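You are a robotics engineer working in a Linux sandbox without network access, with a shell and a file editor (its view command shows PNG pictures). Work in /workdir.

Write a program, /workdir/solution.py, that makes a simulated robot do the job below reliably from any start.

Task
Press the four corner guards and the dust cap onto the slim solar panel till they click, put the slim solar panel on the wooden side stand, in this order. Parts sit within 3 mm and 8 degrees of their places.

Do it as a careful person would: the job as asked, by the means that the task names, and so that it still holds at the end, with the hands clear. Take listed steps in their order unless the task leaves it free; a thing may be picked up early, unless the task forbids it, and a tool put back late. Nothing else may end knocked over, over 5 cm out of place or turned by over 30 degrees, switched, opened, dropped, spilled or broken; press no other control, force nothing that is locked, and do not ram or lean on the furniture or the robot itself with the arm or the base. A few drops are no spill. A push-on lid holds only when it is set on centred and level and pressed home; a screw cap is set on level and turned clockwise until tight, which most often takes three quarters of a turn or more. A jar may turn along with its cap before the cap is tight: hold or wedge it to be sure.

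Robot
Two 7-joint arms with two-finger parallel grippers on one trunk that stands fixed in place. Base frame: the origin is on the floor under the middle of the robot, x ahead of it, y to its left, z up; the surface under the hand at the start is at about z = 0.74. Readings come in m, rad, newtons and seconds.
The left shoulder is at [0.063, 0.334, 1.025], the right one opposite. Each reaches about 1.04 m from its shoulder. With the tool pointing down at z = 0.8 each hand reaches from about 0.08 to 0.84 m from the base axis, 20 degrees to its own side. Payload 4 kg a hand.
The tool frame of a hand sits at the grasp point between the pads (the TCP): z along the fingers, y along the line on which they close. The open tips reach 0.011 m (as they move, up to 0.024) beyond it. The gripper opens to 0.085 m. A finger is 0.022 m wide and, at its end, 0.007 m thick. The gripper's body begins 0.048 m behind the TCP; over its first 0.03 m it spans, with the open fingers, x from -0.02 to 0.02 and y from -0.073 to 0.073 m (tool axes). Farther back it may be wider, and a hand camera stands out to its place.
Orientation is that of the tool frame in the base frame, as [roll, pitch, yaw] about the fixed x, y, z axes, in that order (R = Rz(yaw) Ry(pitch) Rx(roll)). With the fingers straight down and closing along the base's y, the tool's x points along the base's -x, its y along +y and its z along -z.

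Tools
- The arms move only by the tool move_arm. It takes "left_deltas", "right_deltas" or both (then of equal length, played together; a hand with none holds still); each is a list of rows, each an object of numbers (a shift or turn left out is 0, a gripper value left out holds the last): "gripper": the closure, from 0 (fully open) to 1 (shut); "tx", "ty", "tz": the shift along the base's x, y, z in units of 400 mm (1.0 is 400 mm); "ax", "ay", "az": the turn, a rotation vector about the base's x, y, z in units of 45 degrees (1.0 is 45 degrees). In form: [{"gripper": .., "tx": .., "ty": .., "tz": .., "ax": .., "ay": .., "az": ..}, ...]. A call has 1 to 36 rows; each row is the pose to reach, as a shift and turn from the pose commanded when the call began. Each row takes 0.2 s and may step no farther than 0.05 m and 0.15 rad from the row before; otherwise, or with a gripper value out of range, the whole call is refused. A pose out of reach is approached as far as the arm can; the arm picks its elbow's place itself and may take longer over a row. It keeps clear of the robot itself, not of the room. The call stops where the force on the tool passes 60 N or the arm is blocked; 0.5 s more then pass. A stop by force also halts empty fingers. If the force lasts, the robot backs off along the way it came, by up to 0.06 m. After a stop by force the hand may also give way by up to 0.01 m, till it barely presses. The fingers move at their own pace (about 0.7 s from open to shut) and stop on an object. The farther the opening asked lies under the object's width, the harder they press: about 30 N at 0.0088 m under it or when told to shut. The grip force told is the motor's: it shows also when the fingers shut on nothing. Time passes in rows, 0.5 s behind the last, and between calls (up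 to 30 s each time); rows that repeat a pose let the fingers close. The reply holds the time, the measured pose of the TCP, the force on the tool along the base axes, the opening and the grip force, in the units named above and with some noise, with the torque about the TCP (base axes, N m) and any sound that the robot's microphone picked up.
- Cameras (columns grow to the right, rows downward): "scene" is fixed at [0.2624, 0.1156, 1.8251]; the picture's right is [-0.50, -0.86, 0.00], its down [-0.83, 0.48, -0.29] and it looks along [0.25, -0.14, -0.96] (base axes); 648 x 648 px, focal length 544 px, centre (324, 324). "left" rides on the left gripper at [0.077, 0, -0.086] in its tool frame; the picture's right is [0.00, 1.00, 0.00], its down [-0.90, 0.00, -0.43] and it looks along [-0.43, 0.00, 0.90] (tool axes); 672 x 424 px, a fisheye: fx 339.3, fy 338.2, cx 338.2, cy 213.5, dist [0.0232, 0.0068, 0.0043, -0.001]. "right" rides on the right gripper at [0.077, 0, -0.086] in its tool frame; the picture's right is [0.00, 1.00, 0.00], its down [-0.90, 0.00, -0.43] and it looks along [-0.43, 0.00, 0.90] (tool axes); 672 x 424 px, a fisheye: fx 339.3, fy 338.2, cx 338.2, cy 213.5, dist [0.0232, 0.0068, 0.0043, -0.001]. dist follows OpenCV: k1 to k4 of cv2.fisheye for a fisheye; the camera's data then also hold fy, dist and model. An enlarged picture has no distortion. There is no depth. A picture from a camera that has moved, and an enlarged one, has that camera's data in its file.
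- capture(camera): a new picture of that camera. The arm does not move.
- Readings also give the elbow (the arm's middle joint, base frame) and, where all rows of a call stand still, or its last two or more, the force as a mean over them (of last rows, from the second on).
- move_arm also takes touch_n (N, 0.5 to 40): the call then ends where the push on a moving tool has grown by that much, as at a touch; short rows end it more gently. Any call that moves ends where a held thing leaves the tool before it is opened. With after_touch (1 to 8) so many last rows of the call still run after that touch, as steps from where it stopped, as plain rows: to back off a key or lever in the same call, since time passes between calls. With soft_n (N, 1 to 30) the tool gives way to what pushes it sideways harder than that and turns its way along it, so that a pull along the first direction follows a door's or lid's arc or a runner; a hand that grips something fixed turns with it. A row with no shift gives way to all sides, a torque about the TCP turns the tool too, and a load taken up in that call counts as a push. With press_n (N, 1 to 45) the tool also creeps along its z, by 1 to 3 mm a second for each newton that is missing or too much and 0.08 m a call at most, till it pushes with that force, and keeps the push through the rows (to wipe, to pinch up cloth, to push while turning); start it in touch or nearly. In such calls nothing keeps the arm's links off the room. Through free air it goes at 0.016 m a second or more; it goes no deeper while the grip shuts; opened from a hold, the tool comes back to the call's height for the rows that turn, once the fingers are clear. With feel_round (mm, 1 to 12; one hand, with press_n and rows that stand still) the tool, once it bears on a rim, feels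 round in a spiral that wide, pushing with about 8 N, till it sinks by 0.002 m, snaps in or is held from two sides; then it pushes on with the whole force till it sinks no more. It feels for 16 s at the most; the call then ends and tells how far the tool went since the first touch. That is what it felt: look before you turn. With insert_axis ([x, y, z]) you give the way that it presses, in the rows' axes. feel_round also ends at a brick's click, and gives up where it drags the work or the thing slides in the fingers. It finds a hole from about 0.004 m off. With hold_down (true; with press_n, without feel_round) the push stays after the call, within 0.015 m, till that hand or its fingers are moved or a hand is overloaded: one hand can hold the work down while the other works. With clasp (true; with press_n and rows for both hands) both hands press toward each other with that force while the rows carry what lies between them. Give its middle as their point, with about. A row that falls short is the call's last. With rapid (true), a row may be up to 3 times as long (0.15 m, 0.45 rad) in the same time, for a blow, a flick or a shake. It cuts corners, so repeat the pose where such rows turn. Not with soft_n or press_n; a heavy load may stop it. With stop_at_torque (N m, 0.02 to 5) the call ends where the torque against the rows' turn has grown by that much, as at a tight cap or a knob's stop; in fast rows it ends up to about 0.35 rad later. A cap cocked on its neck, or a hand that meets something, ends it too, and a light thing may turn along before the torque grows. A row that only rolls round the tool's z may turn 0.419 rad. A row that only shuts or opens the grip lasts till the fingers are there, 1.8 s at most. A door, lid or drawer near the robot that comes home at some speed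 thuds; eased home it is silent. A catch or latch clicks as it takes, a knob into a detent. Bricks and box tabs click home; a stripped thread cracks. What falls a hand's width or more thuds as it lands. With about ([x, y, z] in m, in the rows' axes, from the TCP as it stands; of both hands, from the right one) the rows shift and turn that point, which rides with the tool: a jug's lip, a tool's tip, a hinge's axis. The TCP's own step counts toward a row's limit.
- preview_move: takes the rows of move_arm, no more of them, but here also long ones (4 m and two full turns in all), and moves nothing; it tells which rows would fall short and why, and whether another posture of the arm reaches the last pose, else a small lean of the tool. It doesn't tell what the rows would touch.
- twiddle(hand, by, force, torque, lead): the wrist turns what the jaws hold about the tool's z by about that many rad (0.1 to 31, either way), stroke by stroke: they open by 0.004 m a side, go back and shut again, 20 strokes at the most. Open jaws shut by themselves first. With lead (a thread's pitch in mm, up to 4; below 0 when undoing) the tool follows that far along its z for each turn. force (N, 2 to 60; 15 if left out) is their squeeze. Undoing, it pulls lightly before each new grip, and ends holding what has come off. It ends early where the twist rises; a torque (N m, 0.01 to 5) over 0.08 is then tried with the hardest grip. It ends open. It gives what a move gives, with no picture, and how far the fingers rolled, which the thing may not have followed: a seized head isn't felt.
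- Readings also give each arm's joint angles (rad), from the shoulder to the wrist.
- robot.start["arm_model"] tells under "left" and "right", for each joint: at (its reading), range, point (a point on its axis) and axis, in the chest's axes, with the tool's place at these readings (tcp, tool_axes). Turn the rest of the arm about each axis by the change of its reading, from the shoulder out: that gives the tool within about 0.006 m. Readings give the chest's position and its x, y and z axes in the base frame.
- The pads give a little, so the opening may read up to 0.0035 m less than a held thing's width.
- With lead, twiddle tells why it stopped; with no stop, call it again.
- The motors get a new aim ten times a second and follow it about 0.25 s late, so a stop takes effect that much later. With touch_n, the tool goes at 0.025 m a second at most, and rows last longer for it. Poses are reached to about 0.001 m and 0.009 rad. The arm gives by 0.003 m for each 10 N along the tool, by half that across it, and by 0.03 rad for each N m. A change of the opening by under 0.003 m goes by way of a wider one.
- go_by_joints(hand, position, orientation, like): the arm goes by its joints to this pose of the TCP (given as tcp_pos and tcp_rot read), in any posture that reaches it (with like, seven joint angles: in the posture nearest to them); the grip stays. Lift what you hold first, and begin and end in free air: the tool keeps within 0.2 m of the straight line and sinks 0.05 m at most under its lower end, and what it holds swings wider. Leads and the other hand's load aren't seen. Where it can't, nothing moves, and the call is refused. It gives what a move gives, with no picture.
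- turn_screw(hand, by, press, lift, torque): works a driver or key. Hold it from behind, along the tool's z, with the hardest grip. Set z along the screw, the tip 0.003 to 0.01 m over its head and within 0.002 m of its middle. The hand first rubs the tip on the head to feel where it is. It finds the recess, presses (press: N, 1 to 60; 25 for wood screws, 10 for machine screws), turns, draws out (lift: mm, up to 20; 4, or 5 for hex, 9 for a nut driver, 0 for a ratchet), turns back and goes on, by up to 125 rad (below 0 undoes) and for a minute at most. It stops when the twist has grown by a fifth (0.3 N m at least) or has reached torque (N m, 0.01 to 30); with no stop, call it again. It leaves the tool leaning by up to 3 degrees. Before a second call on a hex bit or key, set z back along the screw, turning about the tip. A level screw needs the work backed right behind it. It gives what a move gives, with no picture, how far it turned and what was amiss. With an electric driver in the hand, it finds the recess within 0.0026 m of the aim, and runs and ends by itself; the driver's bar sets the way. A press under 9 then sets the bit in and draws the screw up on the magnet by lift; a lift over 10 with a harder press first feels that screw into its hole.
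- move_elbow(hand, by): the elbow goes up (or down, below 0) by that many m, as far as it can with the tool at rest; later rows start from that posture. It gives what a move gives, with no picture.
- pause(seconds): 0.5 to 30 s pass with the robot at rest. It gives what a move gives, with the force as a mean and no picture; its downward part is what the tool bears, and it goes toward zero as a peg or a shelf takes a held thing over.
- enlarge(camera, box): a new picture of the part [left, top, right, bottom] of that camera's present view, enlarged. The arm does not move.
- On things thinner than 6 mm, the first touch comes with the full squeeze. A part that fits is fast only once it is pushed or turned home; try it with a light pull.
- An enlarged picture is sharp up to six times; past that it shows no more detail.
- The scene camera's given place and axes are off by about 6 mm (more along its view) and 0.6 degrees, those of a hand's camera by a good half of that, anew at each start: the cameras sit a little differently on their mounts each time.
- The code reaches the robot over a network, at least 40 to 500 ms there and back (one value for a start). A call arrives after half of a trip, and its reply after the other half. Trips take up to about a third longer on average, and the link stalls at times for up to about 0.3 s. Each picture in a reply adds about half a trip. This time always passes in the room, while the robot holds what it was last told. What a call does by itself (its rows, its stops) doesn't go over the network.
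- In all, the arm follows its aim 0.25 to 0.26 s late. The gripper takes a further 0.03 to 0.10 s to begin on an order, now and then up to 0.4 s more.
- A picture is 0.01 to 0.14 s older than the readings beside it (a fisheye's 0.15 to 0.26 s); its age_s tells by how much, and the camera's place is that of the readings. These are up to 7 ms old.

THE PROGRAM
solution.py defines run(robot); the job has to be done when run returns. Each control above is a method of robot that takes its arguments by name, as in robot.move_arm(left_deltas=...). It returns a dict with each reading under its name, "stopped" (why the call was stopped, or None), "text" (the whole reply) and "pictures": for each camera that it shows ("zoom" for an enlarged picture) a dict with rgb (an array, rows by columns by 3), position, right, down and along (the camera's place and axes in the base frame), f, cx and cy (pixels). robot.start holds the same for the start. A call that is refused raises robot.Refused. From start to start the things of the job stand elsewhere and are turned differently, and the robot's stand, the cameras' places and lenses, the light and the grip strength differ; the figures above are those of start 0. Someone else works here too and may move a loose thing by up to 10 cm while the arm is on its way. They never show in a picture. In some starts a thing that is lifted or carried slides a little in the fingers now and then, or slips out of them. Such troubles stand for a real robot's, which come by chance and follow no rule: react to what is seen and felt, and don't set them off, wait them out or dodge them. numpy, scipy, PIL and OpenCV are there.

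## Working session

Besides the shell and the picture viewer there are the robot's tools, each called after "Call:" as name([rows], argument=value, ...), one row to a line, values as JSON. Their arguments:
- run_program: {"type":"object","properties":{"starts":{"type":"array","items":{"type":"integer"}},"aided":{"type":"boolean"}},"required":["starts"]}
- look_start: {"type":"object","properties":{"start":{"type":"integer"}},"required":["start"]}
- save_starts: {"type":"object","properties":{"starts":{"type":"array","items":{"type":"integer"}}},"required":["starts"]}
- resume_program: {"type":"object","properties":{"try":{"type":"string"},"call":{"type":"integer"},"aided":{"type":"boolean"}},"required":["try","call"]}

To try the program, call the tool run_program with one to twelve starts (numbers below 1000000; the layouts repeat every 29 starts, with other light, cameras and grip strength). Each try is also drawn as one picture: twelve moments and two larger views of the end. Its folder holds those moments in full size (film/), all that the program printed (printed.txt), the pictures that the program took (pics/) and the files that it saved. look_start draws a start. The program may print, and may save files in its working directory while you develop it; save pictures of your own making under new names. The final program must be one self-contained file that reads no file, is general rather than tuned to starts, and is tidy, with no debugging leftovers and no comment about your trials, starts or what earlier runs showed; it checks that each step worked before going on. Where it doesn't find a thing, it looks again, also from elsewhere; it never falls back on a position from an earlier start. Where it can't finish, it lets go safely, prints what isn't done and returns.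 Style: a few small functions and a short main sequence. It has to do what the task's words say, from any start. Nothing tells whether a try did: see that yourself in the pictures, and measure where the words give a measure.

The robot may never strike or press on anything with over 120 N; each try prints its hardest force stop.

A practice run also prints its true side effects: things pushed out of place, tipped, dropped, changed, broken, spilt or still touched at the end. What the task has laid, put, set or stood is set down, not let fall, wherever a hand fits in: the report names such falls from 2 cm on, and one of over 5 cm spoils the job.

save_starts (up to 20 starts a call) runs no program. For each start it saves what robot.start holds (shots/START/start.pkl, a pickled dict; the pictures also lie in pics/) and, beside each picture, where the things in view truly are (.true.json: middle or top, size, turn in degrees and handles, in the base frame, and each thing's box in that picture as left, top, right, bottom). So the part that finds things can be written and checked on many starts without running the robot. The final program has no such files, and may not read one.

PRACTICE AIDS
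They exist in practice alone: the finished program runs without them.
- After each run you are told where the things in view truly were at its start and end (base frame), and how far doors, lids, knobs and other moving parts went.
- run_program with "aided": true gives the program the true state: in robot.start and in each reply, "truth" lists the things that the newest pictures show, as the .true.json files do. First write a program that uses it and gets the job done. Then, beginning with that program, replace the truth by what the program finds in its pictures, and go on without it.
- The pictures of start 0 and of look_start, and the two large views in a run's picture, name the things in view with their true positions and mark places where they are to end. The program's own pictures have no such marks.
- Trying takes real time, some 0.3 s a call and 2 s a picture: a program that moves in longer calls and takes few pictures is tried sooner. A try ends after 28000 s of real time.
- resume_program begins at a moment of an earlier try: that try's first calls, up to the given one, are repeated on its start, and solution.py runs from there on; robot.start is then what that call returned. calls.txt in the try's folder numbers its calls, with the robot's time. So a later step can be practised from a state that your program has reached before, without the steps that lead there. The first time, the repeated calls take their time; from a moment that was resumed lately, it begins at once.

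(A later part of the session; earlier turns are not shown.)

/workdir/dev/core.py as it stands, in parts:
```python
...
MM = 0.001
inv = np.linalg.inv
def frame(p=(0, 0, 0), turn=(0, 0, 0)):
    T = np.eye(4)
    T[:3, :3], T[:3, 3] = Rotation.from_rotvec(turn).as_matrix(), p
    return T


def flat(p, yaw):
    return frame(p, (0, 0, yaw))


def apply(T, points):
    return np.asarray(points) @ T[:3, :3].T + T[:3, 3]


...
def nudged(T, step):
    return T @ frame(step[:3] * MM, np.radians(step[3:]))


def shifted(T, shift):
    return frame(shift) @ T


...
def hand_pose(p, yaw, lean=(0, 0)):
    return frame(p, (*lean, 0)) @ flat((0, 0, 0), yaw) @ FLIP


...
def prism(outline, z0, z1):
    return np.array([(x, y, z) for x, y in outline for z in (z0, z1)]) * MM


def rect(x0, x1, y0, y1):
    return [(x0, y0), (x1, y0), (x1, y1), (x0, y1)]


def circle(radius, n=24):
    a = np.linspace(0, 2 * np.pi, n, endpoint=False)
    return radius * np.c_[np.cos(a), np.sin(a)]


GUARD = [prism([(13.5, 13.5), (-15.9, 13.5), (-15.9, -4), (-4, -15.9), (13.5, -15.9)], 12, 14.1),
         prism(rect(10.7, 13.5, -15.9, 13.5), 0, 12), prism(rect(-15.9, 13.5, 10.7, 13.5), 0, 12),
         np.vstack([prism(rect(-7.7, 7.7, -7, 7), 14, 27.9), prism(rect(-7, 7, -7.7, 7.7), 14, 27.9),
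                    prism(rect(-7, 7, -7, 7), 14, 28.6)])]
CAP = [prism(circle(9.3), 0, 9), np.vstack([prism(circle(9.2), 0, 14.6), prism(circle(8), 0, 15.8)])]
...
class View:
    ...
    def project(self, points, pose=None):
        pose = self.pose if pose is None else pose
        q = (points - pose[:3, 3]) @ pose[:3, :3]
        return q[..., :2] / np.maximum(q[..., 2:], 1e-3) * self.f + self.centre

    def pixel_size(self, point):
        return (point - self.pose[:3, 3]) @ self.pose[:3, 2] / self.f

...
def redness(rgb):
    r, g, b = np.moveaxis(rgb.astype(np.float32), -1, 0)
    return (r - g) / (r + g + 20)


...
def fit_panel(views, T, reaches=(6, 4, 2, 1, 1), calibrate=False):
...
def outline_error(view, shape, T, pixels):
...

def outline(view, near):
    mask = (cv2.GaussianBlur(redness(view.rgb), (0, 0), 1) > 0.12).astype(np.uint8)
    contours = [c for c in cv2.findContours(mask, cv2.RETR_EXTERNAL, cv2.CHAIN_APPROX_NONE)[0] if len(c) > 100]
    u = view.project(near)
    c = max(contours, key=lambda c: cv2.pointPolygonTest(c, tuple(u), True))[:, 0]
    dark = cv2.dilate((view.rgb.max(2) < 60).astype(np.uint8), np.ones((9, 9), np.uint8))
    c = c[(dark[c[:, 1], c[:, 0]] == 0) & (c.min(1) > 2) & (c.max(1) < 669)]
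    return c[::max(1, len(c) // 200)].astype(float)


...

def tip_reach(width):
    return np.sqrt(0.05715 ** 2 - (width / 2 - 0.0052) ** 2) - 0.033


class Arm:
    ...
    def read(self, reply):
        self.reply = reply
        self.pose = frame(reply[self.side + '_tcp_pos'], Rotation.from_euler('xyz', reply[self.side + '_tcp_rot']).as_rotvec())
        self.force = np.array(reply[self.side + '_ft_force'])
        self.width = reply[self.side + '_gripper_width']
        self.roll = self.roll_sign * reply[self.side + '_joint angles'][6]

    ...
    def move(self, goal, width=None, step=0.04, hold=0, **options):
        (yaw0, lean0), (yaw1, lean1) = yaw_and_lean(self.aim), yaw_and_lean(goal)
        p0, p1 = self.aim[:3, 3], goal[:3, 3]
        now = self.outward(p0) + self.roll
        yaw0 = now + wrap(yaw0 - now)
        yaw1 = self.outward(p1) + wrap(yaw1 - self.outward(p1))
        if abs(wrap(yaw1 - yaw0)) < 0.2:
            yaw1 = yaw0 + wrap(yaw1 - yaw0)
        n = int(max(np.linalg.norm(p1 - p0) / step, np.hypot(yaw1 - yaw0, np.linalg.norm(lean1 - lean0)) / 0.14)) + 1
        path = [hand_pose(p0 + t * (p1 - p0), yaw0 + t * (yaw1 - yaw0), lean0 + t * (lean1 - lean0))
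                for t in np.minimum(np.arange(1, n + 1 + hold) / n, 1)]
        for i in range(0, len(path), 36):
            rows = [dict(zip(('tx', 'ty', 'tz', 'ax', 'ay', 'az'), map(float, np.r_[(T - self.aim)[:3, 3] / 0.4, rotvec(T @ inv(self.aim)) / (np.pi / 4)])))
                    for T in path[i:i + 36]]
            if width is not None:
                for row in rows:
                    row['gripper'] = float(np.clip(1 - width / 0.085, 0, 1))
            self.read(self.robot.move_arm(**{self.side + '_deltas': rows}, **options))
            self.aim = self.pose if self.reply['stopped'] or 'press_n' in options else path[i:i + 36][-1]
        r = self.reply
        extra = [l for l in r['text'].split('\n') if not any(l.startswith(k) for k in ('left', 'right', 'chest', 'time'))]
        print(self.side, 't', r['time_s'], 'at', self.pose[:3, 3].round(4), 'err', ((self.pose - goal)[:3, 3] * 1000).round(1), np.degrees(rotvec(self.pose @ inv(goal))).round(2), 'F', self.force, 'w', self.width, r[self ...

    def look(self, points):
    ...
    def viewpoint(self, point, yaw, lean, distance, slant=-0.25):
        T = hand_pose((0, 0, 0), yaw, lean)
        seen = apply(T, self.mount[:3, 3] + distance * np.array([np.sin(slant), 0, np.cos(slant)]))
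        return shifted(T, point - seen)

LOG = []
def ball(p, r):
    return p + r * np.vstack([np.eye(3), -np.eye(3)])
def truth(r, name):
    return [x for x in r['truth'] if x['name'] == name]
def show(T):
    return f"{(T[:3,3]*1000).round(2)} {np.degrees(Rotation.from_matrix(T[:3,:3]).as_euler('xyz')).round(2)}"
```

View /workdir/v/m2.png

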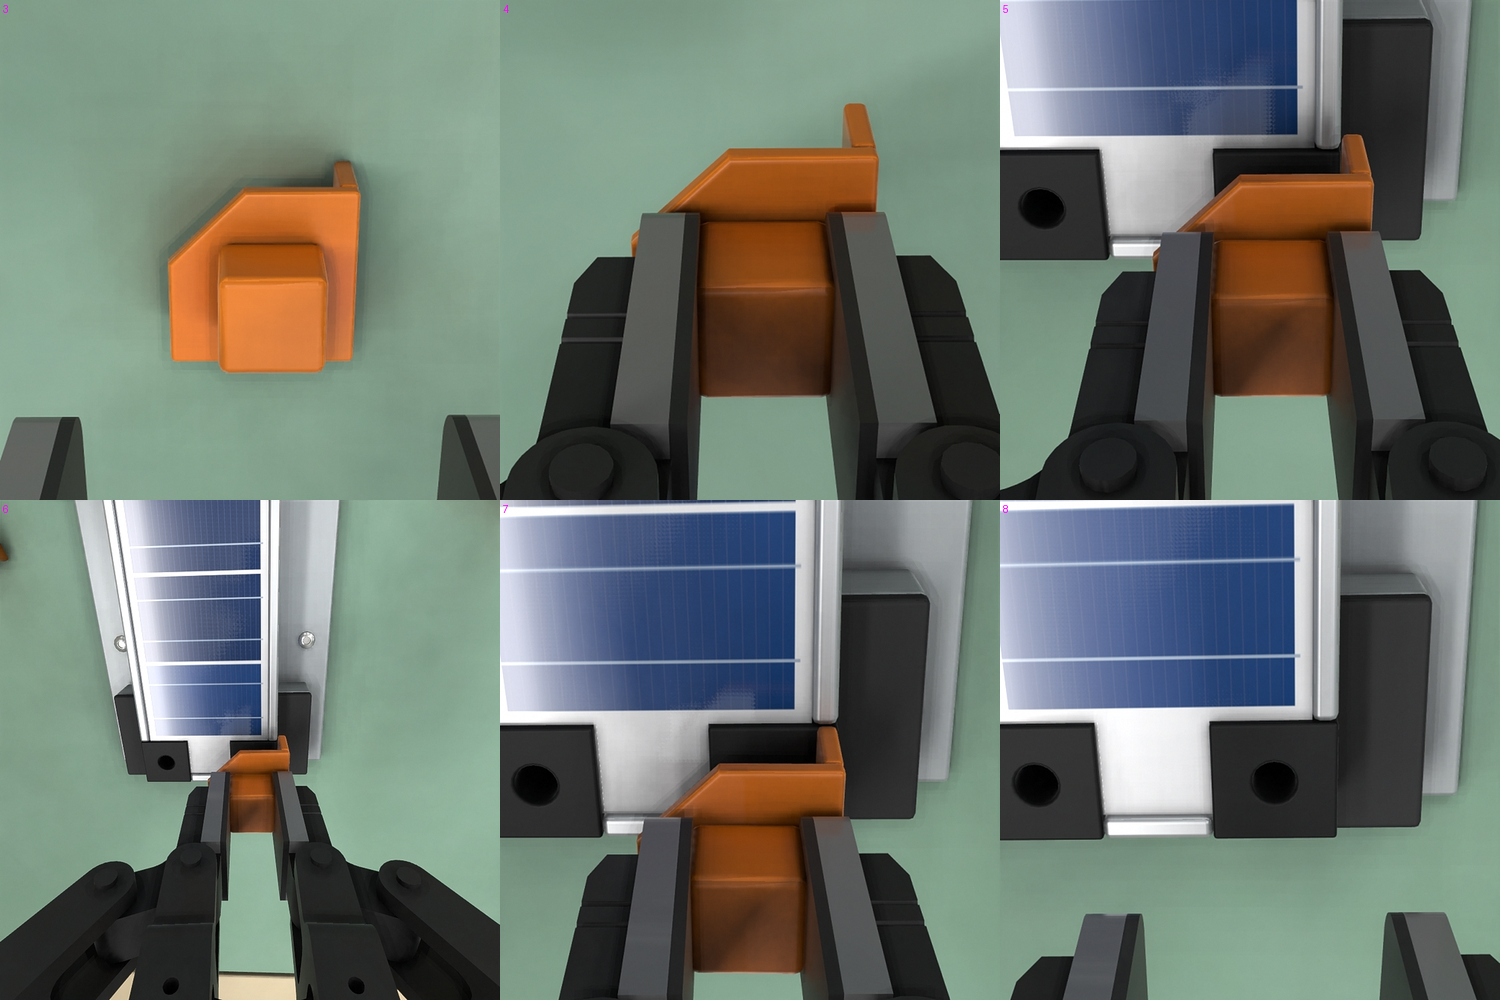

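```bash
cd /workdir; python3 - <<'E'
s=open('dev/core.py').read()
a=s.index('def outline(view'); b=s.index('def tip_reach')
s=s[:a]+'''def cover(view, pieces, margin=0.0):
    mask = np.zeros(view.rgb.shape[:2], np.uint8)
    for piece in pieces:
        hull = cv2.convexHull(np.clip(view.project(piece), -9999, 9999).astype(np.int32))
        cv2.fillConvexPoly(mask, hull, 1)
        cv2.polylines(mask, [hull], True, 1, 1 + int(2 * margin / view.pixel_size(piece.mean(0))))
    return mask > 0


def fingers(width):
    tip, w = tip_reach(width) / MM, width / 2 / MM
    return [prism(rect(-11, 11, s * w, s * (w + t)), z0, z1) for s in (-1, 1) for t, z0, z1 in ((7, tip - 38, tip), (14, tip - 45, tip - 8))]


def outline(view, near, hidden):
    mask = (cv2.GaussianBlur(redness(view.rgb), (0, 0), 1) > 0.15).astype(np.uint8)
    contours = [c for c in cv2.findContours(mask, cv2.RETR_EXTERNAL, cv2.CHAIN_APPROX_NONE)[0] if len(c) > 100]
    u = view.project(near)
    c = max(contours, key=lambda c: cv2.pointPolygonTest(c, tuple(u), True))[:, 0]
    c = c[~hidden[c[:, 1], c[:, 0]] & (c.min(1) > 2) & (c.max(1) < 669)]
    return c[::max(1, len(c) // 200)].astype(float)


def fit_outline(view, shape, T, pixels, freedom, axes=None):
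    axes = T if axes is None else axes
    free = np.flatnonzero(freedom)
    pose = lambda x: nudged(axes, np.bincount(free, x, 6)) @ inv(axes) @ T
    weight = 0.15 * np.sqrt(len(pixels) / 6)
    misfit = lambda x: np.r_[outline_error(view, shape, pose(x), pixels), weight * x / np.array(freedom)[free]]
    fit = least_squares(misfit, np.zeros(len(free)), loss='soft_l1', f_scale=0.4, max_nfev=40)
    return pose(fit.x), np.abs(fit.fun[:-len(free)]).mean()


'''+s[b:]
open('dev/core.py','w').write(s)
E
cat > dev/t2.py <<'E'
import sys; sys.path.insert(0,'dev')
from core import *
import pickle
np.set_printoptions(suppress=True)
L=pickle.load(open('runs/006_start2/log.pkl','rb'))
grasp = hand_pose((0, 0, 0.0155 + tip_reach(0.016)), 0); ims=[]
for i in (4,5,7):
    l=L[i]; v=View(l['pic'],l['corr']); tool=v.given@inv(l['mount'])
    H0=tool@inv(grasp)
    hid=cover(v,[apply(tool,f) for f in fingers(l['w'])],0.001)
    px=outline(v,apply(H0,(0,0,0.014)),hid)
    for fr in [(1,.5,1,.5,2,.5),(3,.5,3,.5,5,.5),(30,.5,30,.5,50,.5)]:
        H,e=fit_outline(v,GUARD,H0,px,fr,tool@frame((0,0,0.018)))
        print(i,show(inv(H0)@H),round(e,3))
    im=v.rgb.copy(); im[hid]//=2
    for p in px: cv2.circle(im,tuple(p.astype(int)),1,(0,255,255),-1)
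    for pc in GUARD: cv2.polylines(im,[cv2.convexHull(v.project(apply(H,pc)).astype(np.int32))],True,(255,0,255),1)
    ims.append(im)
cv2.imwrite('v/m.png',np.hstack(ims[:2])[...,::-1])
E
python3 dev/t2.py
```

```text
4 [ 0.45  0.52 -0.74] [ 1.14 -0.41  0.14] 0.109
4 [ 0.5   0.53 -0.81] [ 1.15 -0.43  0.15] 0.109
4 [ 0.52  0.53 -0.83] [ 1.15 -0.44  0.15] 0.109
5 [ 0.02  0.26 -0.12] [ 0.25 -0.71 -0.01] 0.061
5 [ 0.07  0.26 -0.08] [ 0.25 -0.95 -0.01] 0.06
5 [ 0.11  0.26 -0.05] [ 0.24 -1.11 -0.01] 0.06
7 [-0.07  0.54 -0.09] [ 0.24 -0.32 -0.01] 0.082
7 [-0.04  0.54 -0.07] [ 0.24 -0.47 -0.  ] 0.082
7 [-0.02  0.54 -0.06] [ 0.24 -0.51 -0.  ] 0.082
```

View /workdir/v/m.png

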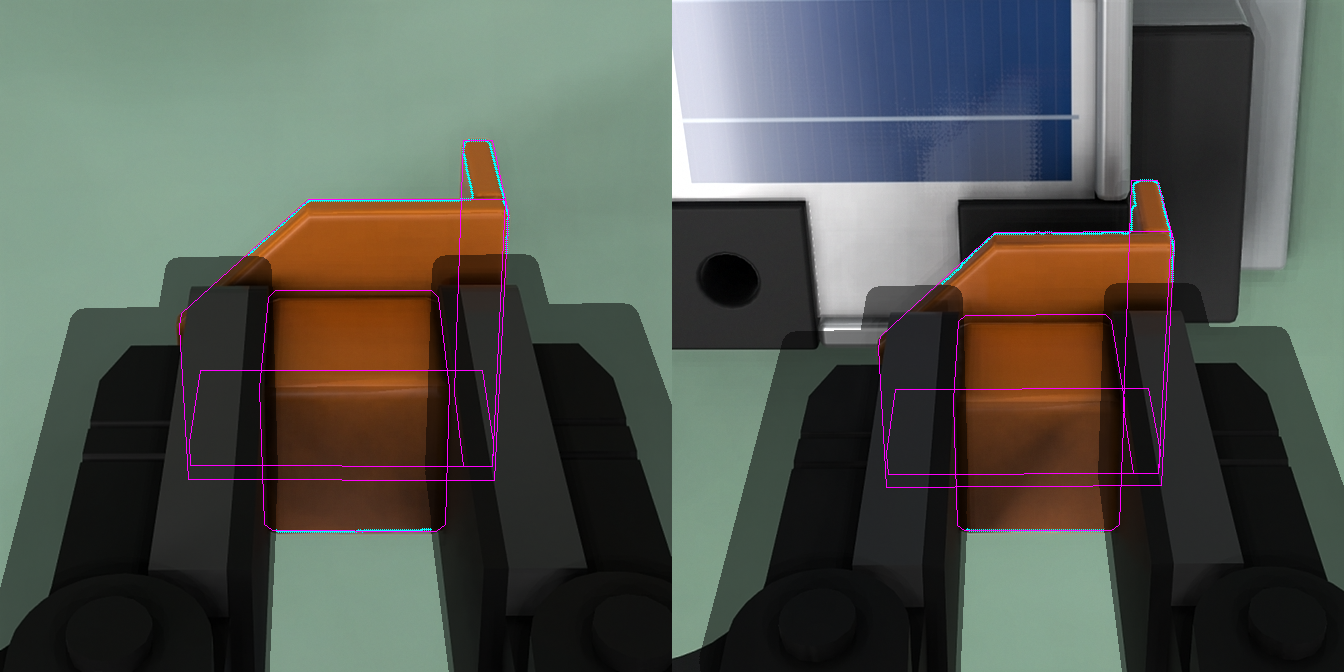

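```bash
cd /workdir; python3 - <<'E'
s=open('dev/core.py').read()
s=s.replace("        print(self.side, 't'","        if LOUD or r['stopped'] or extra: print(self.side, 't'").replace("LOG = []","LOG = []; LOUD = False").replace(", r['stopped'], extra)",", [e[:60] for e in extra])").replace("> 0.15).astype","> 0.12).astype")
open('dev/core.py','w').write(s)
E
cat dev/core.py > solution.py; cat >> solution.py <<'E'
import pickle
np.set_printoptions(suppress=True)
PANEL_BOX = prism(rect(-160, 160, -50, 50), 0, 0)
def run(robot):
    try: go(robot)
    finally: pickle.dump(LOG, open('log.pkl', 'wb'))
def inhand(L, shape, grasp1):
    H = L.pose @ inv(grasp1)
    v = L.look(ball(apply(H, (0, 0, 0.012)), 0.035))
    tool = v.given @ inv(L.mount); H = tool @ inv(grasp1)
    px = outline(v, apply(H, (0, 0, 0.012)), cover(v, [apply(tool, f) for f in fingers(L.width)], 0.001))
    H1, e = fit_outline(v, shape, H, px, (3, .5, 3, .5, 5, .5), tool @ frame((0, 0, 0.018)))
    print('in hand', show(inv(H) @ H1), round(e, 3))
    return inv(H1) @ tool
def settle(L, goal):
    L.move(goal, step=0.02)
    for i in range(3):
        d = (goal - L.pose)[:3, 3]
        if np.linalg.norm(d[:2]) < 0.0005: break
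        L.move(shifted(L.aim, 0.6 * d))
    print('   settled', i, ((L.pose - goal)[:3, 3] * 1000).round(1))
def go(robot):
    L = Arm(robot, 'left'); R = Arm(robot, 'right'); D = np.radians
    R.move(hand_pose((0.48, -0.36, 1.05), D(10)))
    t = truth(robot.start, 'slim solar panel')[0]
    P = flat(np.array(t['centre']) + (0, 0, 0.003), D(t['yaw']))
    views = []
    for yaw, lean, dist, slant in [(-90, (0, 0), 0.25, -0.7), (180, (0, -0.25), 0.2, -0.1), (90, (0.2, 0), 0.25, -0.7)]:
        L.move(L.viewpoint(P[:3, 3], D(yaw), lean, dist, slant), hold=2)
        views.append(L.look(apply(P, PANEL_BOX)))
    P, q, e = fit_panel(views, P, (8, 6, 4, 2, 1, 1), True)
    L.correction = inv(views[0].given) @ views[0].pose
    print('panel', show(P), q, e, show(L.correction))
    for g, (su, sv), yaw, k in [((0.406, 0.213), (-1, -1), 152, 0), ((0.428, 0.112), (-1, 1), -40, 180), ((0.347, 0.073), (0, 0), 180, 0)]:
        G = flat((*g, 0.74), D(yaw)); shape = GUARD if su else CAP
        cyaw = {(1, 1): 0, (-1, 1): 90, (-1, -1): 180, (1, -1): 270, (0, 0): 270}[su, sv]
        seat = flat((0.13 * su, 0.019 * sv, -0.012), D(cyaw)) if su else flat((0.088, 0, 0.002), D(cyaw))
        L.move(hand_pose((*g, 0.84), D(yaw + k)), width=0.04, hold=2)
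        v = L.look(ball(G[:3, 3] + (0, 0, 0.014), 0.045))
        G, e = fit_outline(v, shape, G, outline(v, G[:3, 3] + (0, 0, 0.014), cover(v, [])), (50, 50, 0, 0, 0, 90 if su else 0))
        print('part', show(G), e)
        grasp = hand_pose((0, 0, (0.0155 if su else 0.005) + tip_reach(0.016)), D(k))
        settle(L, G @ grasp)
        L.move(L.aim, width=0, hold=1); print('w', L.width)
        L.move(shifted(L.aim, (0, 0, 0.06)), hold=1)
        grasp = inhand(L, shape, grasp)
        L.move(shifted(P @ seat @ grasp, (0, 0, 0.035)), hold=1)
        grasp = inhand(L, shape, grasp)
        goal = P @ seat @ grasp
        out = (P @ seat)[:3, :3] @ (0.0015, 0.0015, 0) * abs(su)
        settle(L, shifted(goal, out + (0, 0, 0.015)))
        if su:
            L.move(shifted(L.aim, (0, 0, -0.005)))
            L.move(shifted(L.aim, -out))
        for i in range(16):
            print('   off', ((L.pose - goal)[:3, 3] * 1000).round(1), L.force)
            if abs(L.force[2]) > 35 or 'click' in L.reply['text']: break
            L.move(shifted(L.aim, (0, 0, -0.002)), hold=0)
        inhand(L, shape, grasp)
        L.move(L.aim, width=0.03, hold=1)
        L.move(shifted(L.aim, (0, 0, 0.04)), hold=1)
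        v = L.look(ball(apply(P @ seat, (0, 0, 0.012)), 0.04))
        H, e = fit_outline(v, shape, P @ seat, outline(v, apply(P @ seat, (0, 0, 0.014)), cover(v, [])), (3, 3, 3, 3, 3, 3))
        print('seated', show(inv(P @ seat) @ H), e)
E
```

```text
(no output)
```

Call:
run_program(starts=[2], aided=true)

```text
start 2: the program ran to its end; ended at 98 s after 95 calls; force stops 0; side effects: none; picture: runs/007_start2/film.png
truly, at the start (base frame, m): corner guard middle [0.668, 0.135, 0.754], turned -163.0 degrees; corner guard middle [0.375, -0.002, 0.754], turned 137.0 degrees; corner guard middle [0.428, 0.112, 0.754], turned -40.0 degrees; corner guard middle [0.406, 0.213, 0.754], turned 152.0 degrees; dust cap middle [0.347, 0.073, 0.748], turned -33.0 degrees; slim solar panel middle [0.558, 0.098, 0.777], turned -90.0 degrees; wooden side stand top [0.518, -0.247, 0.764], turned -90.0 degrees
truly, at the end (base frame, m): corner guard middle [0.668, 0.135, 0.754], turned -163.0 degrees; corner guard middle [0.375, -0.002, 0.754], turned 137.0 degrees; corner guard middle [0.574, 0.227, 0.784], turned 1.0 degrees; corner guard middle [0.538, 0.227, 0.784], turned 90.0 degrees; dust cap middle [0.557, 0.01, 0.791], turned -35.0 degrees; slim solar panel middle [0.557, 0.098, 0.777], turned -90.0 degrees; wooden side stand top [0.518, -0.247, 0.764], turned -90.0 degrees; leaflet middle [0.837, -0.016, 0.873], turned -80.0 degrees; spring plunger middle [0.468, -0.497, 0.773], turned -90.0 degrees; spring plunger middle [0.518, -0.497, 0.773], turned -90.0 degrees; spring plunger middle [0.418, -0.497, 0.773], turned -90.0 degrees; spring plunger middle [0.568, -0.497, 0.773], turned -90.0 degrees; plunger holder middle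 [0.518, -0.497, 0.748], turned -90.0 degrees; spring plunger middle [0.618, -0.497, 0.773], turned -90.0 degrees; union nut middle [0.403, -0.646, 0.747], turned 90.0 degrees
]
   off [-0.1  0.8  4.7] [-0.1 -1.1 -0.8]
   off [ 0.5 -0.5  3.2] [-0.8  1.2  0.5]
   off [ 0.6 -0.   1.7] [-0.1  0.   0.5]
left t 37.2 at [0.539  0.2276 0.8086] err [-0.1  0.1  1.8] [ 0.09 -0.04  0.18] F [-1.2 -0.1  3.7] w 0.0159 39.9 ['heard: snap']
   off [0.2 0.2 0.4] [-1.2 -0.1  3.7]
   off [0.2 0.1 0.4] [-1.5 -0.2  6.3]
   off [0.2 0.1 0.4] [-2.7  0.7  9.7]
   off [0.2 0.1 0.4] [-4.1  1.4 17.1]
   off [0.2 0.1 0.4] [-5.5  1.6 19.6]
   off [0.2 0.1 0.3] [-6.4  2.4 23.3]
   off [0.2 0.1 0.3] [-8.5  2.5 26.5]
   off [0.2 0.1 0.3] [-9.   4.  30.9]
   off [0.2 0.1 0.3] [-10.    4.1  35.2]
in hand [ 0.16  0.55 -0.07] [ 1.2  -0.18  0.1 ] 0.101
seated [ 0.31 -0.6   0.56] [ 0.35 -0.27 -0.56] 0.10620321026353707
part [429.64 111.93 740.  ] [  0.     0.   -39.67] 0.09416095980824687
   settled 0 [ 0.2 -0.  -0.6]
w 0.0161
in hand [-0.84  0.22 -0.89] [ 0.1  -0.04  0.1 ] 0.04
in hand [5.96 0.86 7.04] [ -0.08 -15.28  -0.16] 0.575
   settled 2 [ 1.5 -0.4  4.7]
   off [ 2.5  0.8 19.6] [ 1.1  2.4 28.4]
   off [ 2.6  0.5 19.5] [-1.3  2.4 32.7]
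   off [ 3.3  0.3 19.4] [ 0.   1.1 33.4]
   off [ 4.2  0.2 19.3] [-0.8  1.6 36.5]
in hand [16.19  4.07 21.96] [-1.53 27.39  0.19] 0.334
left t 65.3 at [0.5835 0.228  0.8087] err [ 5.8  0.1 11.6] [-0.05 -1.11  0.25] F [ 0.2 -1.  -1. ] w 0.0301 0.3 ['heard: snap']
seated [31.74  6.5  41.34] [  8.38 -43.37   7.31] 1.3481439555716763
part [347.66  73.23 740.  ] [  0.   0. 180.] 0.12823058003261073
   settled 2 [-0.7 -0.5  0.8]
w 0.0186
in hand [-0.17 -0.13 -0.34] [-0.03 -3.54 -0.  ] 0.128
in hand [ 0.06 -0.09 -0.16] [-0.03 -0.88 -0.  ] 0.116
   settled 2 [-0.1 -0.4  0.7]
   off [-0.1 -0.4 15.7] [ 0.3  0.7 -0.1]
   off [ 0.  -0.6 13.6] [-0.3  0.3 -0.3]
   off [-0.1  0.7 11.6] [-0.1  0.1 -1. ]
   off [-0.4 -0.5  9.3] [ 0.1  0.6 -0.5]
   off [-0.2 -0.   8.1] [-0.6  0.5 -0.2]
   off [-0.3 -0.1  5.2] [0.6 0.8 0. ]
   off [0.  0.2 4.2] [-0.1  0.  -0.5]
   off [-0.3 -0.   3.1] [1.2 1.8 1.4]
   off [-0.1 -0.   2.8] [0.2 0.6 4.3]
left t 88.8 at [0.5556 0.0097 0.8127] err [0.3 0.5 3.6] [-0.23  0.12  0.04] F [-0.4  2.6  7.1] w 0.0186 40.4 ['heard: snap']
   off [ 0.  -0.   1.3] [-0.4  2.6  7.1]
   off [ 0.1 -0.   1.3] [-1.2  3.2  9.3]
   off [ 0.4 -0.   1.1] [-2.4  5.1 13. ]
   off [ 0.3 -0.   1. ] [-2.2  4.6 17. ]
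   off [ 0.3 -0.   0.9] [-2.8  4.1 17.1]
   off [0.4 0.1 0.7] [-4.9  6.  22.3]
   off [0.5 0.1 0.2] [-5.   5.9 23.9]
in hand [0.72 0.14 3.45] [ 0.12 -2.3  -0.01] 0.253
seated [0.15 0.25 1.98] [-0.21  0.24  0.14] 0.11114121143723571
```

```bash
cd /workdir; d=$(ls -d runs/* | tail -1); echo $d; head -c -1800 $d/printed.txt | cut -c1-230  | sed 's/  */ /g'
```

```text
runs/007_start2
panel [558.1 97.96 780.07] [ 0.11 0.09 -90.06] 0.9342105263157895 0.15610294168933034 [-2.86 -0.32 4.93] [ 0.34 -0.22 0.38]
part [404.31 211.69 740. ] [ 0. 0. 151.7] 0.08804549276869347
 settled 1 [ 0.3 -0.3 -0.1]
w 0.0159
in hand [ 1.64 0.29 -0.82] [ 0.91 -1.01 0.16] 0.107
in hand [-0.43 -0.15 0.49] [-0.18 0.03 -0.04] 0.049
 settled 2 [-0.2 -0. 0.8]
 off [ 0. -0.1 10.9] [-0.7 0.1 0.4]
 off [-0.2 -0. 8.4] [-0.5 -0.1 -0.9]
 off [0.1 0.7 6.7] [-0.2 0.3 0. ]
 off [-0.1 0.8 4.7] [-0.1 -1.1 -0.8]
 off [ 0.5 -0.5 3.2] [-0.8 1.2 0.5]
 off [ 0.6 -0. 1.7] [-0.1 0. 0.5]
left t 37.2 at [0.539 0.2276 0.8086] err [-0.1 0.1 1.8] [ 0.09 -0.04 0.18] F [-1.2 -0.1 3.7] w 0.0159 39.9 ['heard: snap']
 off [0.2 0.2 0.4] [-1.2 -0.1 3.7]
 off [0.2 0.1 0.4] [-1.5 -0.2 6.3]
 off [0.2 0.1 0.4] [-2.7 0.7 9.7]
 off [0.2 0.1 0.4] [-4.1 1.4 17.1]
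 off [0.2 0.1 0.4] [-5.5 1.6 19.6]
 off [0.2 0.1 0.3] [-6.4 2.4 23.3]
 off [0.2 0.1 0.3] [-8.5 2.5 26.5]
 off [0.2 0.1 0.3] [-9. 4. 30.9]
 off [0.2 0.1 0.3] [-10. 4.1 35.2]
in hand [ 0.16 0.55 -0.07] [ 1.2 -0.18 0.1 ] 0.101
seated [ 0.31 -0.6 0.56] [ 0.35 -0.27 -0.56] 0
```

```bash
cd /workdir; cat dev/core.py > solution.py; cat >> solution.py <<'E'
import pickle
np.set_printoptions(suppress=True)
def run(robot):
    L = Arm(robot, 'left'); R = Arm(robot, 'right'); D = np.radians
    for yaw, x, y, z in ((0, 0.5, 0.22, 1.15), (90, 0.52, 0.3, 1.12)):
        for a, s in ((L, 1), (R, -1)):
            a.move(hand_pose((x, s * y, z), -s * D(yaw)), hold=1)
            pic = robot.enlarge(camera=a.side, box=[86, 0, 586, 424])['pictures']['zoom']
            LOG.append(dict(tag=a.side, pic=pic, side=a.side, pose=a.pose, mount=a.mount, w=a.width))
    pickle.dump(LOG, open('log.pkl', 'wb'))
E
```

```text
(no output)
```

Call:
run_program(starts=[0,3,12,16,17,20,22,25,28,9])

```text
start 0: the program ran to its end; ended at 15 s after 8 calls; force stops 0; side effects: none; picture: runs/008_start0/film.png
truly, at the start (base frame, m): corner guard middle [0.451, 0.119, 0.754], turned 29.0 degrees; corner guard middle [0.811, 0.245, 0.754], turned -11.0 degrees; corner guard middle [0.435, 0.209, 0.754], turned 117.0 degrees; corner guard middle [0.377, -0.033, 0.754], turned 56.0 degrees; dust cap middle [0.442, -0.124, 0.748], turned 173.0 degrees; slim solar panel middle [0.609, 0.047, 0.757], turned 58.0 degrees; wooden side stand top [0.518, -0.347, 0.764], turned -90.0 degrees; black plug middle [0.654, 0.544, 0.746], turned -90.0 degrees; leaflet middle [0.866, -0.111, 0.873], turned -88.0 degrees
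truly, at the end (base frame, m): corner guard middle [0.451, 0.119, 0.754], turned 29.0 degrees; corner guard middle [0.811, 0.245, 0.754], turned -11.0 degrees; corner guard middle [0.435, 0.209, 0.754], turned 117.0 degrees; corner guard middle [0.377, -0.033, 0.754], turned 56.0 degrees; dust cap middle [0.442, -0.124, 0.748], turned 173.0 degrees; slim solar panel middle [0.609, 0.047, 0.757], turned 58.0 degrees; wooden side stand top [0.518, -0.347, 0.764], turned -90.0 degrees

start 3: the program ran to its end; ended at 19 s after 8 calls; force stops 0; side effects: none; picture: runs/008_start3/film.png
truly, at the start (base frame, m): corner guard middle [0.563, 0.132, 0.754], turned -19.0 degrees; corner guard middle [0.546, 0.199, 0.754], turned 53.0 degrees; corner guard middle [0.766, 0.213, 0.754], turned -128.0 degrees; corner guard middle [0.546, 0.028, 0.754], turned -133.0 degrees; dust cap middle [0.845, 0.104, 0.748], turned 45.0 degrees; slim solar panel middle [0.658, -0.002, 0.777], turned -90.0 degrees; wooden side stand top [0.618, -0.347, 0.764], turned -90.0 degrees
truly, at the end (base frame, m): corner guard middle [0.563, 0.132, 0.754], turned -19.0 degrees; corner guard middle [0.546, 0.199, 0.754], turned 53.0 degrees; corner guard middle [0.766, 0.213, 0.754], turned -128.0 degrees; corner guard middle [0.546, 0.028, 0.754], turned -133.0 degrees; dust cap middle [0.845, 0.104, 0.748], turned 45.0 degrees; slim solar panel middle [0.658, -0.002, 0.777], turned -90.0 degrees; wooden side stand top [0.618, -0.347, 0.764], turned -90.0 degrees

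start 12: the program ran to its end; ended at 20 s after 8 calls; force stops 0; side effects: none; picture: runs/008_start12/film.png
truly, at the start (base frame, m): corner guard middle [0.652, 0.055, 0.754], turned 74.0 degrees; corner guard middle [0.69, 0.24, 0.754], turned -91.0 degrees; corner guard middle [0.37, -0.247, 0.754], turned -146.0 degrees; corner guard middle [0.339, -0.15, 0.754], turned -174.0 degrees; dust cap middle [0.408, -0.081, 0.748], turned 44.0 degrees; slim solar panel middle [0.479, 0.184, 0.753], turned -131.0 degrees; wooden side stand top [0.518, -0.347, 0.764], turned -90.0 degrees; black plug middle [0.654, 0.544, 0.746], turned -90.0 degrees
truly, at the end (base frame, m): corner guard middle [0.652, 0.055, 0.754], turned 74.0 degrees; corner guard middle [0.69, 0.24, 0.754], turned -91.0 degrees; corner guard middle [0.37, -0.247, 0.754], turned -146.0 degrees; corner guard middle [0.339, -0.15, 0.754], turned -174.0 degrees; dust cap middle [0.408, -0.081, 0.748], turned 44.0 degrees; slim solar panel middle [0.479, 0.184, 0.753], turned -131.0 degrees; wooden side stand top [0.518, -0.347, 0.764], turned -90.0 degrees

start 16: the program ran to its end; ended at 19 s after 8 calls; force stops 0; side effects: none; picture: runs/008_start16/film.png
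truly, at the start (base frame, m): corner guard middle [0.722, 0.184, 0.754], turned -38.0 degrees; corner guard middle [0.462, -0.057, 0.754], turned -94.0 degrees; corner guard middle [0.823, 0.211, 0.754], turned -141.0 degrees; corner guard middle [0.687, 0.289, 0.754], turned 151.0 degrees; dust cap middle [0.458, -0.115, 0.748], turned -76.0 degrees; slim solar panel middle [0.515, 0.298, 0.753], turned 73.0 degrees; wooden side stand top [0.568, -0.297, 0.764], turned -90.0 degrees; leaflet middle [0.776, -0.115, 0.873], turned -91.0 degrees
truly, at the end (base frame, m): corner guard middle [0.722, 0.184, 0.754], turned -38.0 degrees; corner guard middle [0.462, -0.057, 0.754], turned -94.0 degrees; corner guard middle [0.823, 0.211, 0.754], turned -141.0 degrees; corner guard middle [0.687, 0.289, 0.754], turned 151.0 degrees; dust cap middle [0.458, -0.115, 0.748], turned -76.0 degrees; slim solar panel middle [0.515, 0.298, 0.753], turned 73.0 degrees; wooden side stand top [0.568, -0.297, 0.764], turned -90.0 degrees; spring plunger middle [0.518, -0.547, 0.773], turned -90.0 degrees; leaflet middle [0.776, -0.115, 0.873], turned -91.0 degrees; spring plunger middle [0.568, -0.547, 0.773], turned -90.0 degrees; spring plunger middle [0.468, -0.547, 0.773], turned -90.0 degrees; spring plunger middle [0.618, -0.547, 0.773], turned -90.0 degrees; plunger holder middle [0.568, -0.547, 0.748], turned -90.0 degrees

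start 17: the program ran to its end; ended at 19 s after 8 calls; force stops 0; side effects: none; picture: runs/008_start17/film.png
truly, at the start (base frame, m): corner guard middle [0.493, 0.11, 0.754], turned -11.0 degrees; corner guard middle [0.579, 0.271, 0.754], turned 90.0 degrees; corner guard middle [0.796, 0.16, 0.754], turned -3.0 degrees; corner guard middle [0.398, -0.116, 0.754], turned -18.0 degrees; dust cap middle [0.407, 0.146, 0.748], turned 17.0 degrees; slim solar panel middle [0.584, 0.006, 0.757], turned -16.0 degrees; wooden side stand top [0.568, -0.297, 0.764], turned -90.0 degrees; leaflet middle [0.879, -0.111, 0.873], turned -98.0 degrees; spring plunger middle [0.518, -0.547, 0.773], turned -90.0 degrees; spring plunger middle [0.468, -0.547, 0.773], turned -90.0 degrees; spring plunger middle [0.568, -0.547, 0.773], turned -90.0 degrees
truly, at the end (base frame, m): corner guard middle [0.493, 0.11, 0.754], turned -11.0 degrees; corner guard middle [0.579, 0.271, 0.754], turned 90.0 degrees; corner guard middle [0.796, 0.16, 0.754], turned -3.0 degrees; corner guard middle [0.398, -0.116, 0.754], turned -18.0 degrees; dust cap middle [0.407, 0.146, 0.748], turned 17.0 degrees; slim solar panel middle [0.584, 0.006, 0.757], turned -16.0 degrees; wooden side stand top [0.568, -0.297, 0.764], turned -90.0 degrees; spring plunger middle [0.518, -0.547, 0.773], turned -90.0 degrees; spring plunger middle [0.568, -0.547, 0.773], turned -90.0 degrees; spring plunger middle [0.468, -0.547, 0.773], turned -90.0 degrees; spring plunger middle [0.618, -0.547, 0.773], turned -90.0 degrees; plunger holder middle [0.568, -0.547, 0.748], turned -90.0 degrees

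start 20: the program ran to its end; ended at 18 s after 8 calls; force stops 0; side effects: none; picture: runs/008_start20/film.png
truly, at the start (base frame, m): corner guard middle [0.498, -0.004, 0.754], turned 12.0 degrees; corner guard middle [0.691, 0.196, 0.754], turned 91.0 degrees; corner guard middle [0.51, -0.063, 0.754], turned -162.0 degrees; corner guard middle [0.477, 0.091, 0.754], turned -33.0 degrees; dust cap middle [0.844, 0.048, 0.748], turned 110.0 degrees; slim solar panel middle [0.658, -0.052, 0.777], turned -90.0 degrees; wooden side stand top [0.618, -0.397, 0.764], turned -90.0 degrees
truly, at the end (base frame, m): corner guard middle [0.498, -0.004, 0.754], turned 12.0 degrees; corner guard middle [0.691, 0.196, 0.754], turned 91.0 degrees; corner guard middle [0.51, -0.063, 0.754], turned -162.0 degrees; corner guard middle [0.477, 0.091, 0.754], turned -33.0 degrees; dust cap middle [0.844, 0.048, 0.748], turned 110.0 degrees; slim solar panel middle [0.658, -0.052, 0.777], turned -90.0 degrees; wooden side stand top [0.618, -0.397, 0.764], turned -90.0 degrees; leaflet middle [0.831, -0.232, 0.873], turned -96.0 degrees

start 22: the program ran to its end; ended at 17 s after 8 calls; force stops 0; side effects: none; picture: runs/008_start22/film.png
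truly, at the start (base frame, m): corner guard middle [0.628, 0.063, 0.754], turned 70.0 degrees; corner guard middle [0.669, 0.284, 0.754], turned 37.0 degrees; corner guard middle [0.44, 0.392, 0.754], turned -135.0 degrees; corner guard middle [0.367, 0.237, 0.754], turned 70.0 degrees; dust cap middle [0.426, 0.297, 0.748], turned 168.0 degrees; slim solar panel middle [0.353, 0.039, 0.753], turned -120.0 degrees; wooden side stand top [0.468, -0.197, 0.764], turned -90.0 degrees; leaflet middle [0.819, -0.037, 0.873], turned -86.0 degrees
truly, at the end (base frame, m): corner guard middle [0.628, 0.063, 0.754], turned 70.0 degrees; corner guard middle [0.669, 0.284, 0.754], turned 37.0 degrees; corner guard middle [0.44, 0.392, 0.754], turned -135.0 degrees; corner guard middle [0.367, 0.237, 0.754], turned 70.0 degrees; dust cap middle [0.426, 0.297, 0.748], turned 168.0 degrees; slim solar panel middle [0.353, 0.039, 0.753], turned -120.0 degrees; wooden side stand top [0.468, -0.197, 0.764], turned -90.0 degrees; spring plunger middle [0.518, -0.447, 0.773], turned -90.0 degrees; spring plunger middle [0.568, -0.447, 0.773], turned -90.0 degrees; spring plunger middle [0.468, -0.447, 0.773], turned -90.0 degrees; spring plunger middle [0.418, -0.447, 0.773], turned -90.0 degrees; plunger holder middle [0.468, -0.447, 0.748], turned -90.0 degrees; spring plunger middle [0.368, -0.447, 0.773], turned -90.0 degrees

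start 25: the program ran to its end; ended at 19 s after 8 calls; force stops 0; side effects: none; picture: runs/008_start25/film.png
truly, at the start (base frame, m): corner guard middle [0.524, 0.292, 0.754], turned 45.0 degrees; corner guard middle [0.4, 0.369, 0.754], turned -156.0 degrees; corner guard middle [0.363, 0.014, 0.754], turned -147.0 degrees; corner guard middle [0.558, 0.356, 0.754], turned 70.0 degrees; dust cap middle [0.44, 0.171, 0.748], turned -64.0 degrees; slim solar panel middle [0.647, 0.187, 0.756], turned -80.0 degrees; wooden side stand top [0.518, -0.247, 0.764], turned -90.0 degrees; black plug middle [0.654, 0.644, 0.746], turned -90.0 degrees
truly, at the end (base frame, m): corner guard middle [0.524, 0.292, 0.754], turned 45.0 degrees; corner guard middle [0.4, 0.369, 0.754], turned -156.0 degrees; corner guard middle [0.363, 0.014, 0.754], turned -147.0 degrees; corner guard middle [0.558, 0.356, 0.754], turned 70.0 degrees; dust cap middle [0.44, 0.171, 0.748], turned -64.0 degrees; slim solar panel middle [0.647, 0.187, 0.756], turned -80.0 degrees; wooden side stand top [0.518, -0.247, 0.764], turned -90.0 degrees; spring plunger middle [0.518, -0.497, 0.773], turned -90.0 degrees; spring plunger middle [0.568, -0.497, 0.773], turned -90.0 degrees; spring plunger middle [0.468, -0.497, 0.773], turned -90.0 degrees; spring plunger middle [0.618, -0.497, 0.773], turned -90.0 degrees; spring plunger middle [0.418, -0.497, 0.773], turned -90.0 degrees; plunger holder middle [0.518, -0.497, 0.748], turned -90.0 degrees

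start 28: the program ran to its end; ended at 19 s after 8 calls; force stops 0; side effects: none; picture: runs/008_start28/film.png
truly, at the start (base frame, m): corner guard middle [0.388, 0.05, 0.754], turned 9.0 degrees; corner guard middle [0.592, 0.157, 0.754], turned -166.0 degrees; corner guard middle [0.701, 0.135, 0.754], turned -161.0 degrees; corner guard middle [0.458, -0.243, 0.754], turned 178.0 degrees; dust cap middle [0.693, 0.007, 0.748], turned -117.0 degrees; slim solar panel middle [0.494, -0.08, 0.756], turned -7.0 degrees; wooden side stand top [0.568, -0.397, 0.764], turned -90.0 degrees
truly, at the end (base frame, m): corner guard middle [0.388, 0.05, 0.754], turned 9.0 degrees; corner guard middle [0.592, 0.157, 0.754], turned -166.0 degrees; corner guard middle [0.701, 0.135, 0.754], turned -161.0 degrees; corner guard middle [0.458, -0.243, 0.754], turned 178.0 degrees; dust cap middle [0.693, 0.007, 0.748], turned -117.0 degrees; slim solar panel middle [0.494, -0.08, 0.756], turned -7.0 degrees; wooden side stand top [0.568, -0.397, 0.764], turned -90.0 degrees

start 9: the program ran to its end; ended at 19 s after 8 calls; force stops 0; side effects: none; picture: runs/008_start9/film.png
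truly, at the start (base frame, m): corner guard middle [0.746, 0.261, 0.754], turned -95.0 degrees; corner guard middle [0.414, 0.119, 0.754], turned 12.0 degrees; corner guard middle [0.732, 0.329, 0.754], turned 170.0 degrees; corner guard middle [0.735, 0.213, 0.754], turned -101.0 degrees; dust cap middle [0.459, 0.177, 0.748], turned -54.0 degrees; slim solar panel middle [0.608, 0.048, 0.777], turned -90.0 degrees; wooden side stand top [0.568, -0.297, 0.764], turned -90.0 degrees; leaflet middle [0.816, -0.082, 0.873], turned -84.0 degrees
truly, at the end (base frame, m): corner guard middle [0.746, 0.261, 0.754], turned -95.0 degrees; corner guard middle [0.414, 0.119, 0.754], turned 12.0 degrees; corner guard middle [0.732, 0.329, 0.754], turned 170.0 degrees; corner guard middle [0.735, 0.213, 0.754], turned -101.0 degrees; dust cap middle [0.459, 0.177, 0.748], turned -54.0 degrees; slim solar panel middle [0.608, 0.048, 0.777], turned -90.0 degrees; wooden side stand top [0.568, -0.297, 0.764], turned -90.0 degrees; spring plunger middle [0.518, -0.547, 0.773], turned -90.0 degrees; spring plunger middle [0.568, -0.547, 0.773], turned -90.0 degrees; spring plunger middle [0.468, -0.547, 0.773], turned -90.0 degrees; spring plunger middle [0.618, -0.547, 0.773], turned -90.0 degrees; plunger holder middle [0.568, -0.547, 0.748], turned -90.0 degrees
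```

```bash
cd /workdir; python3 - <<'E'
import pickle,numpy as np,cv2
rows=[]
for s in (0,16,20,22):
    L=pickle.load(open(f'runs/008_start{s}/log.pkl','rb'))
    rows.append(np.hstack([cv2.resize(l['pic']['rgb'][:560],(480,400),interpolation=cv2.INTER_AREA) for l in L]))
cv2.imwrite('v/m.png',np.vstack(rows)[...,::-1])
E
```

```text
(no output)
```

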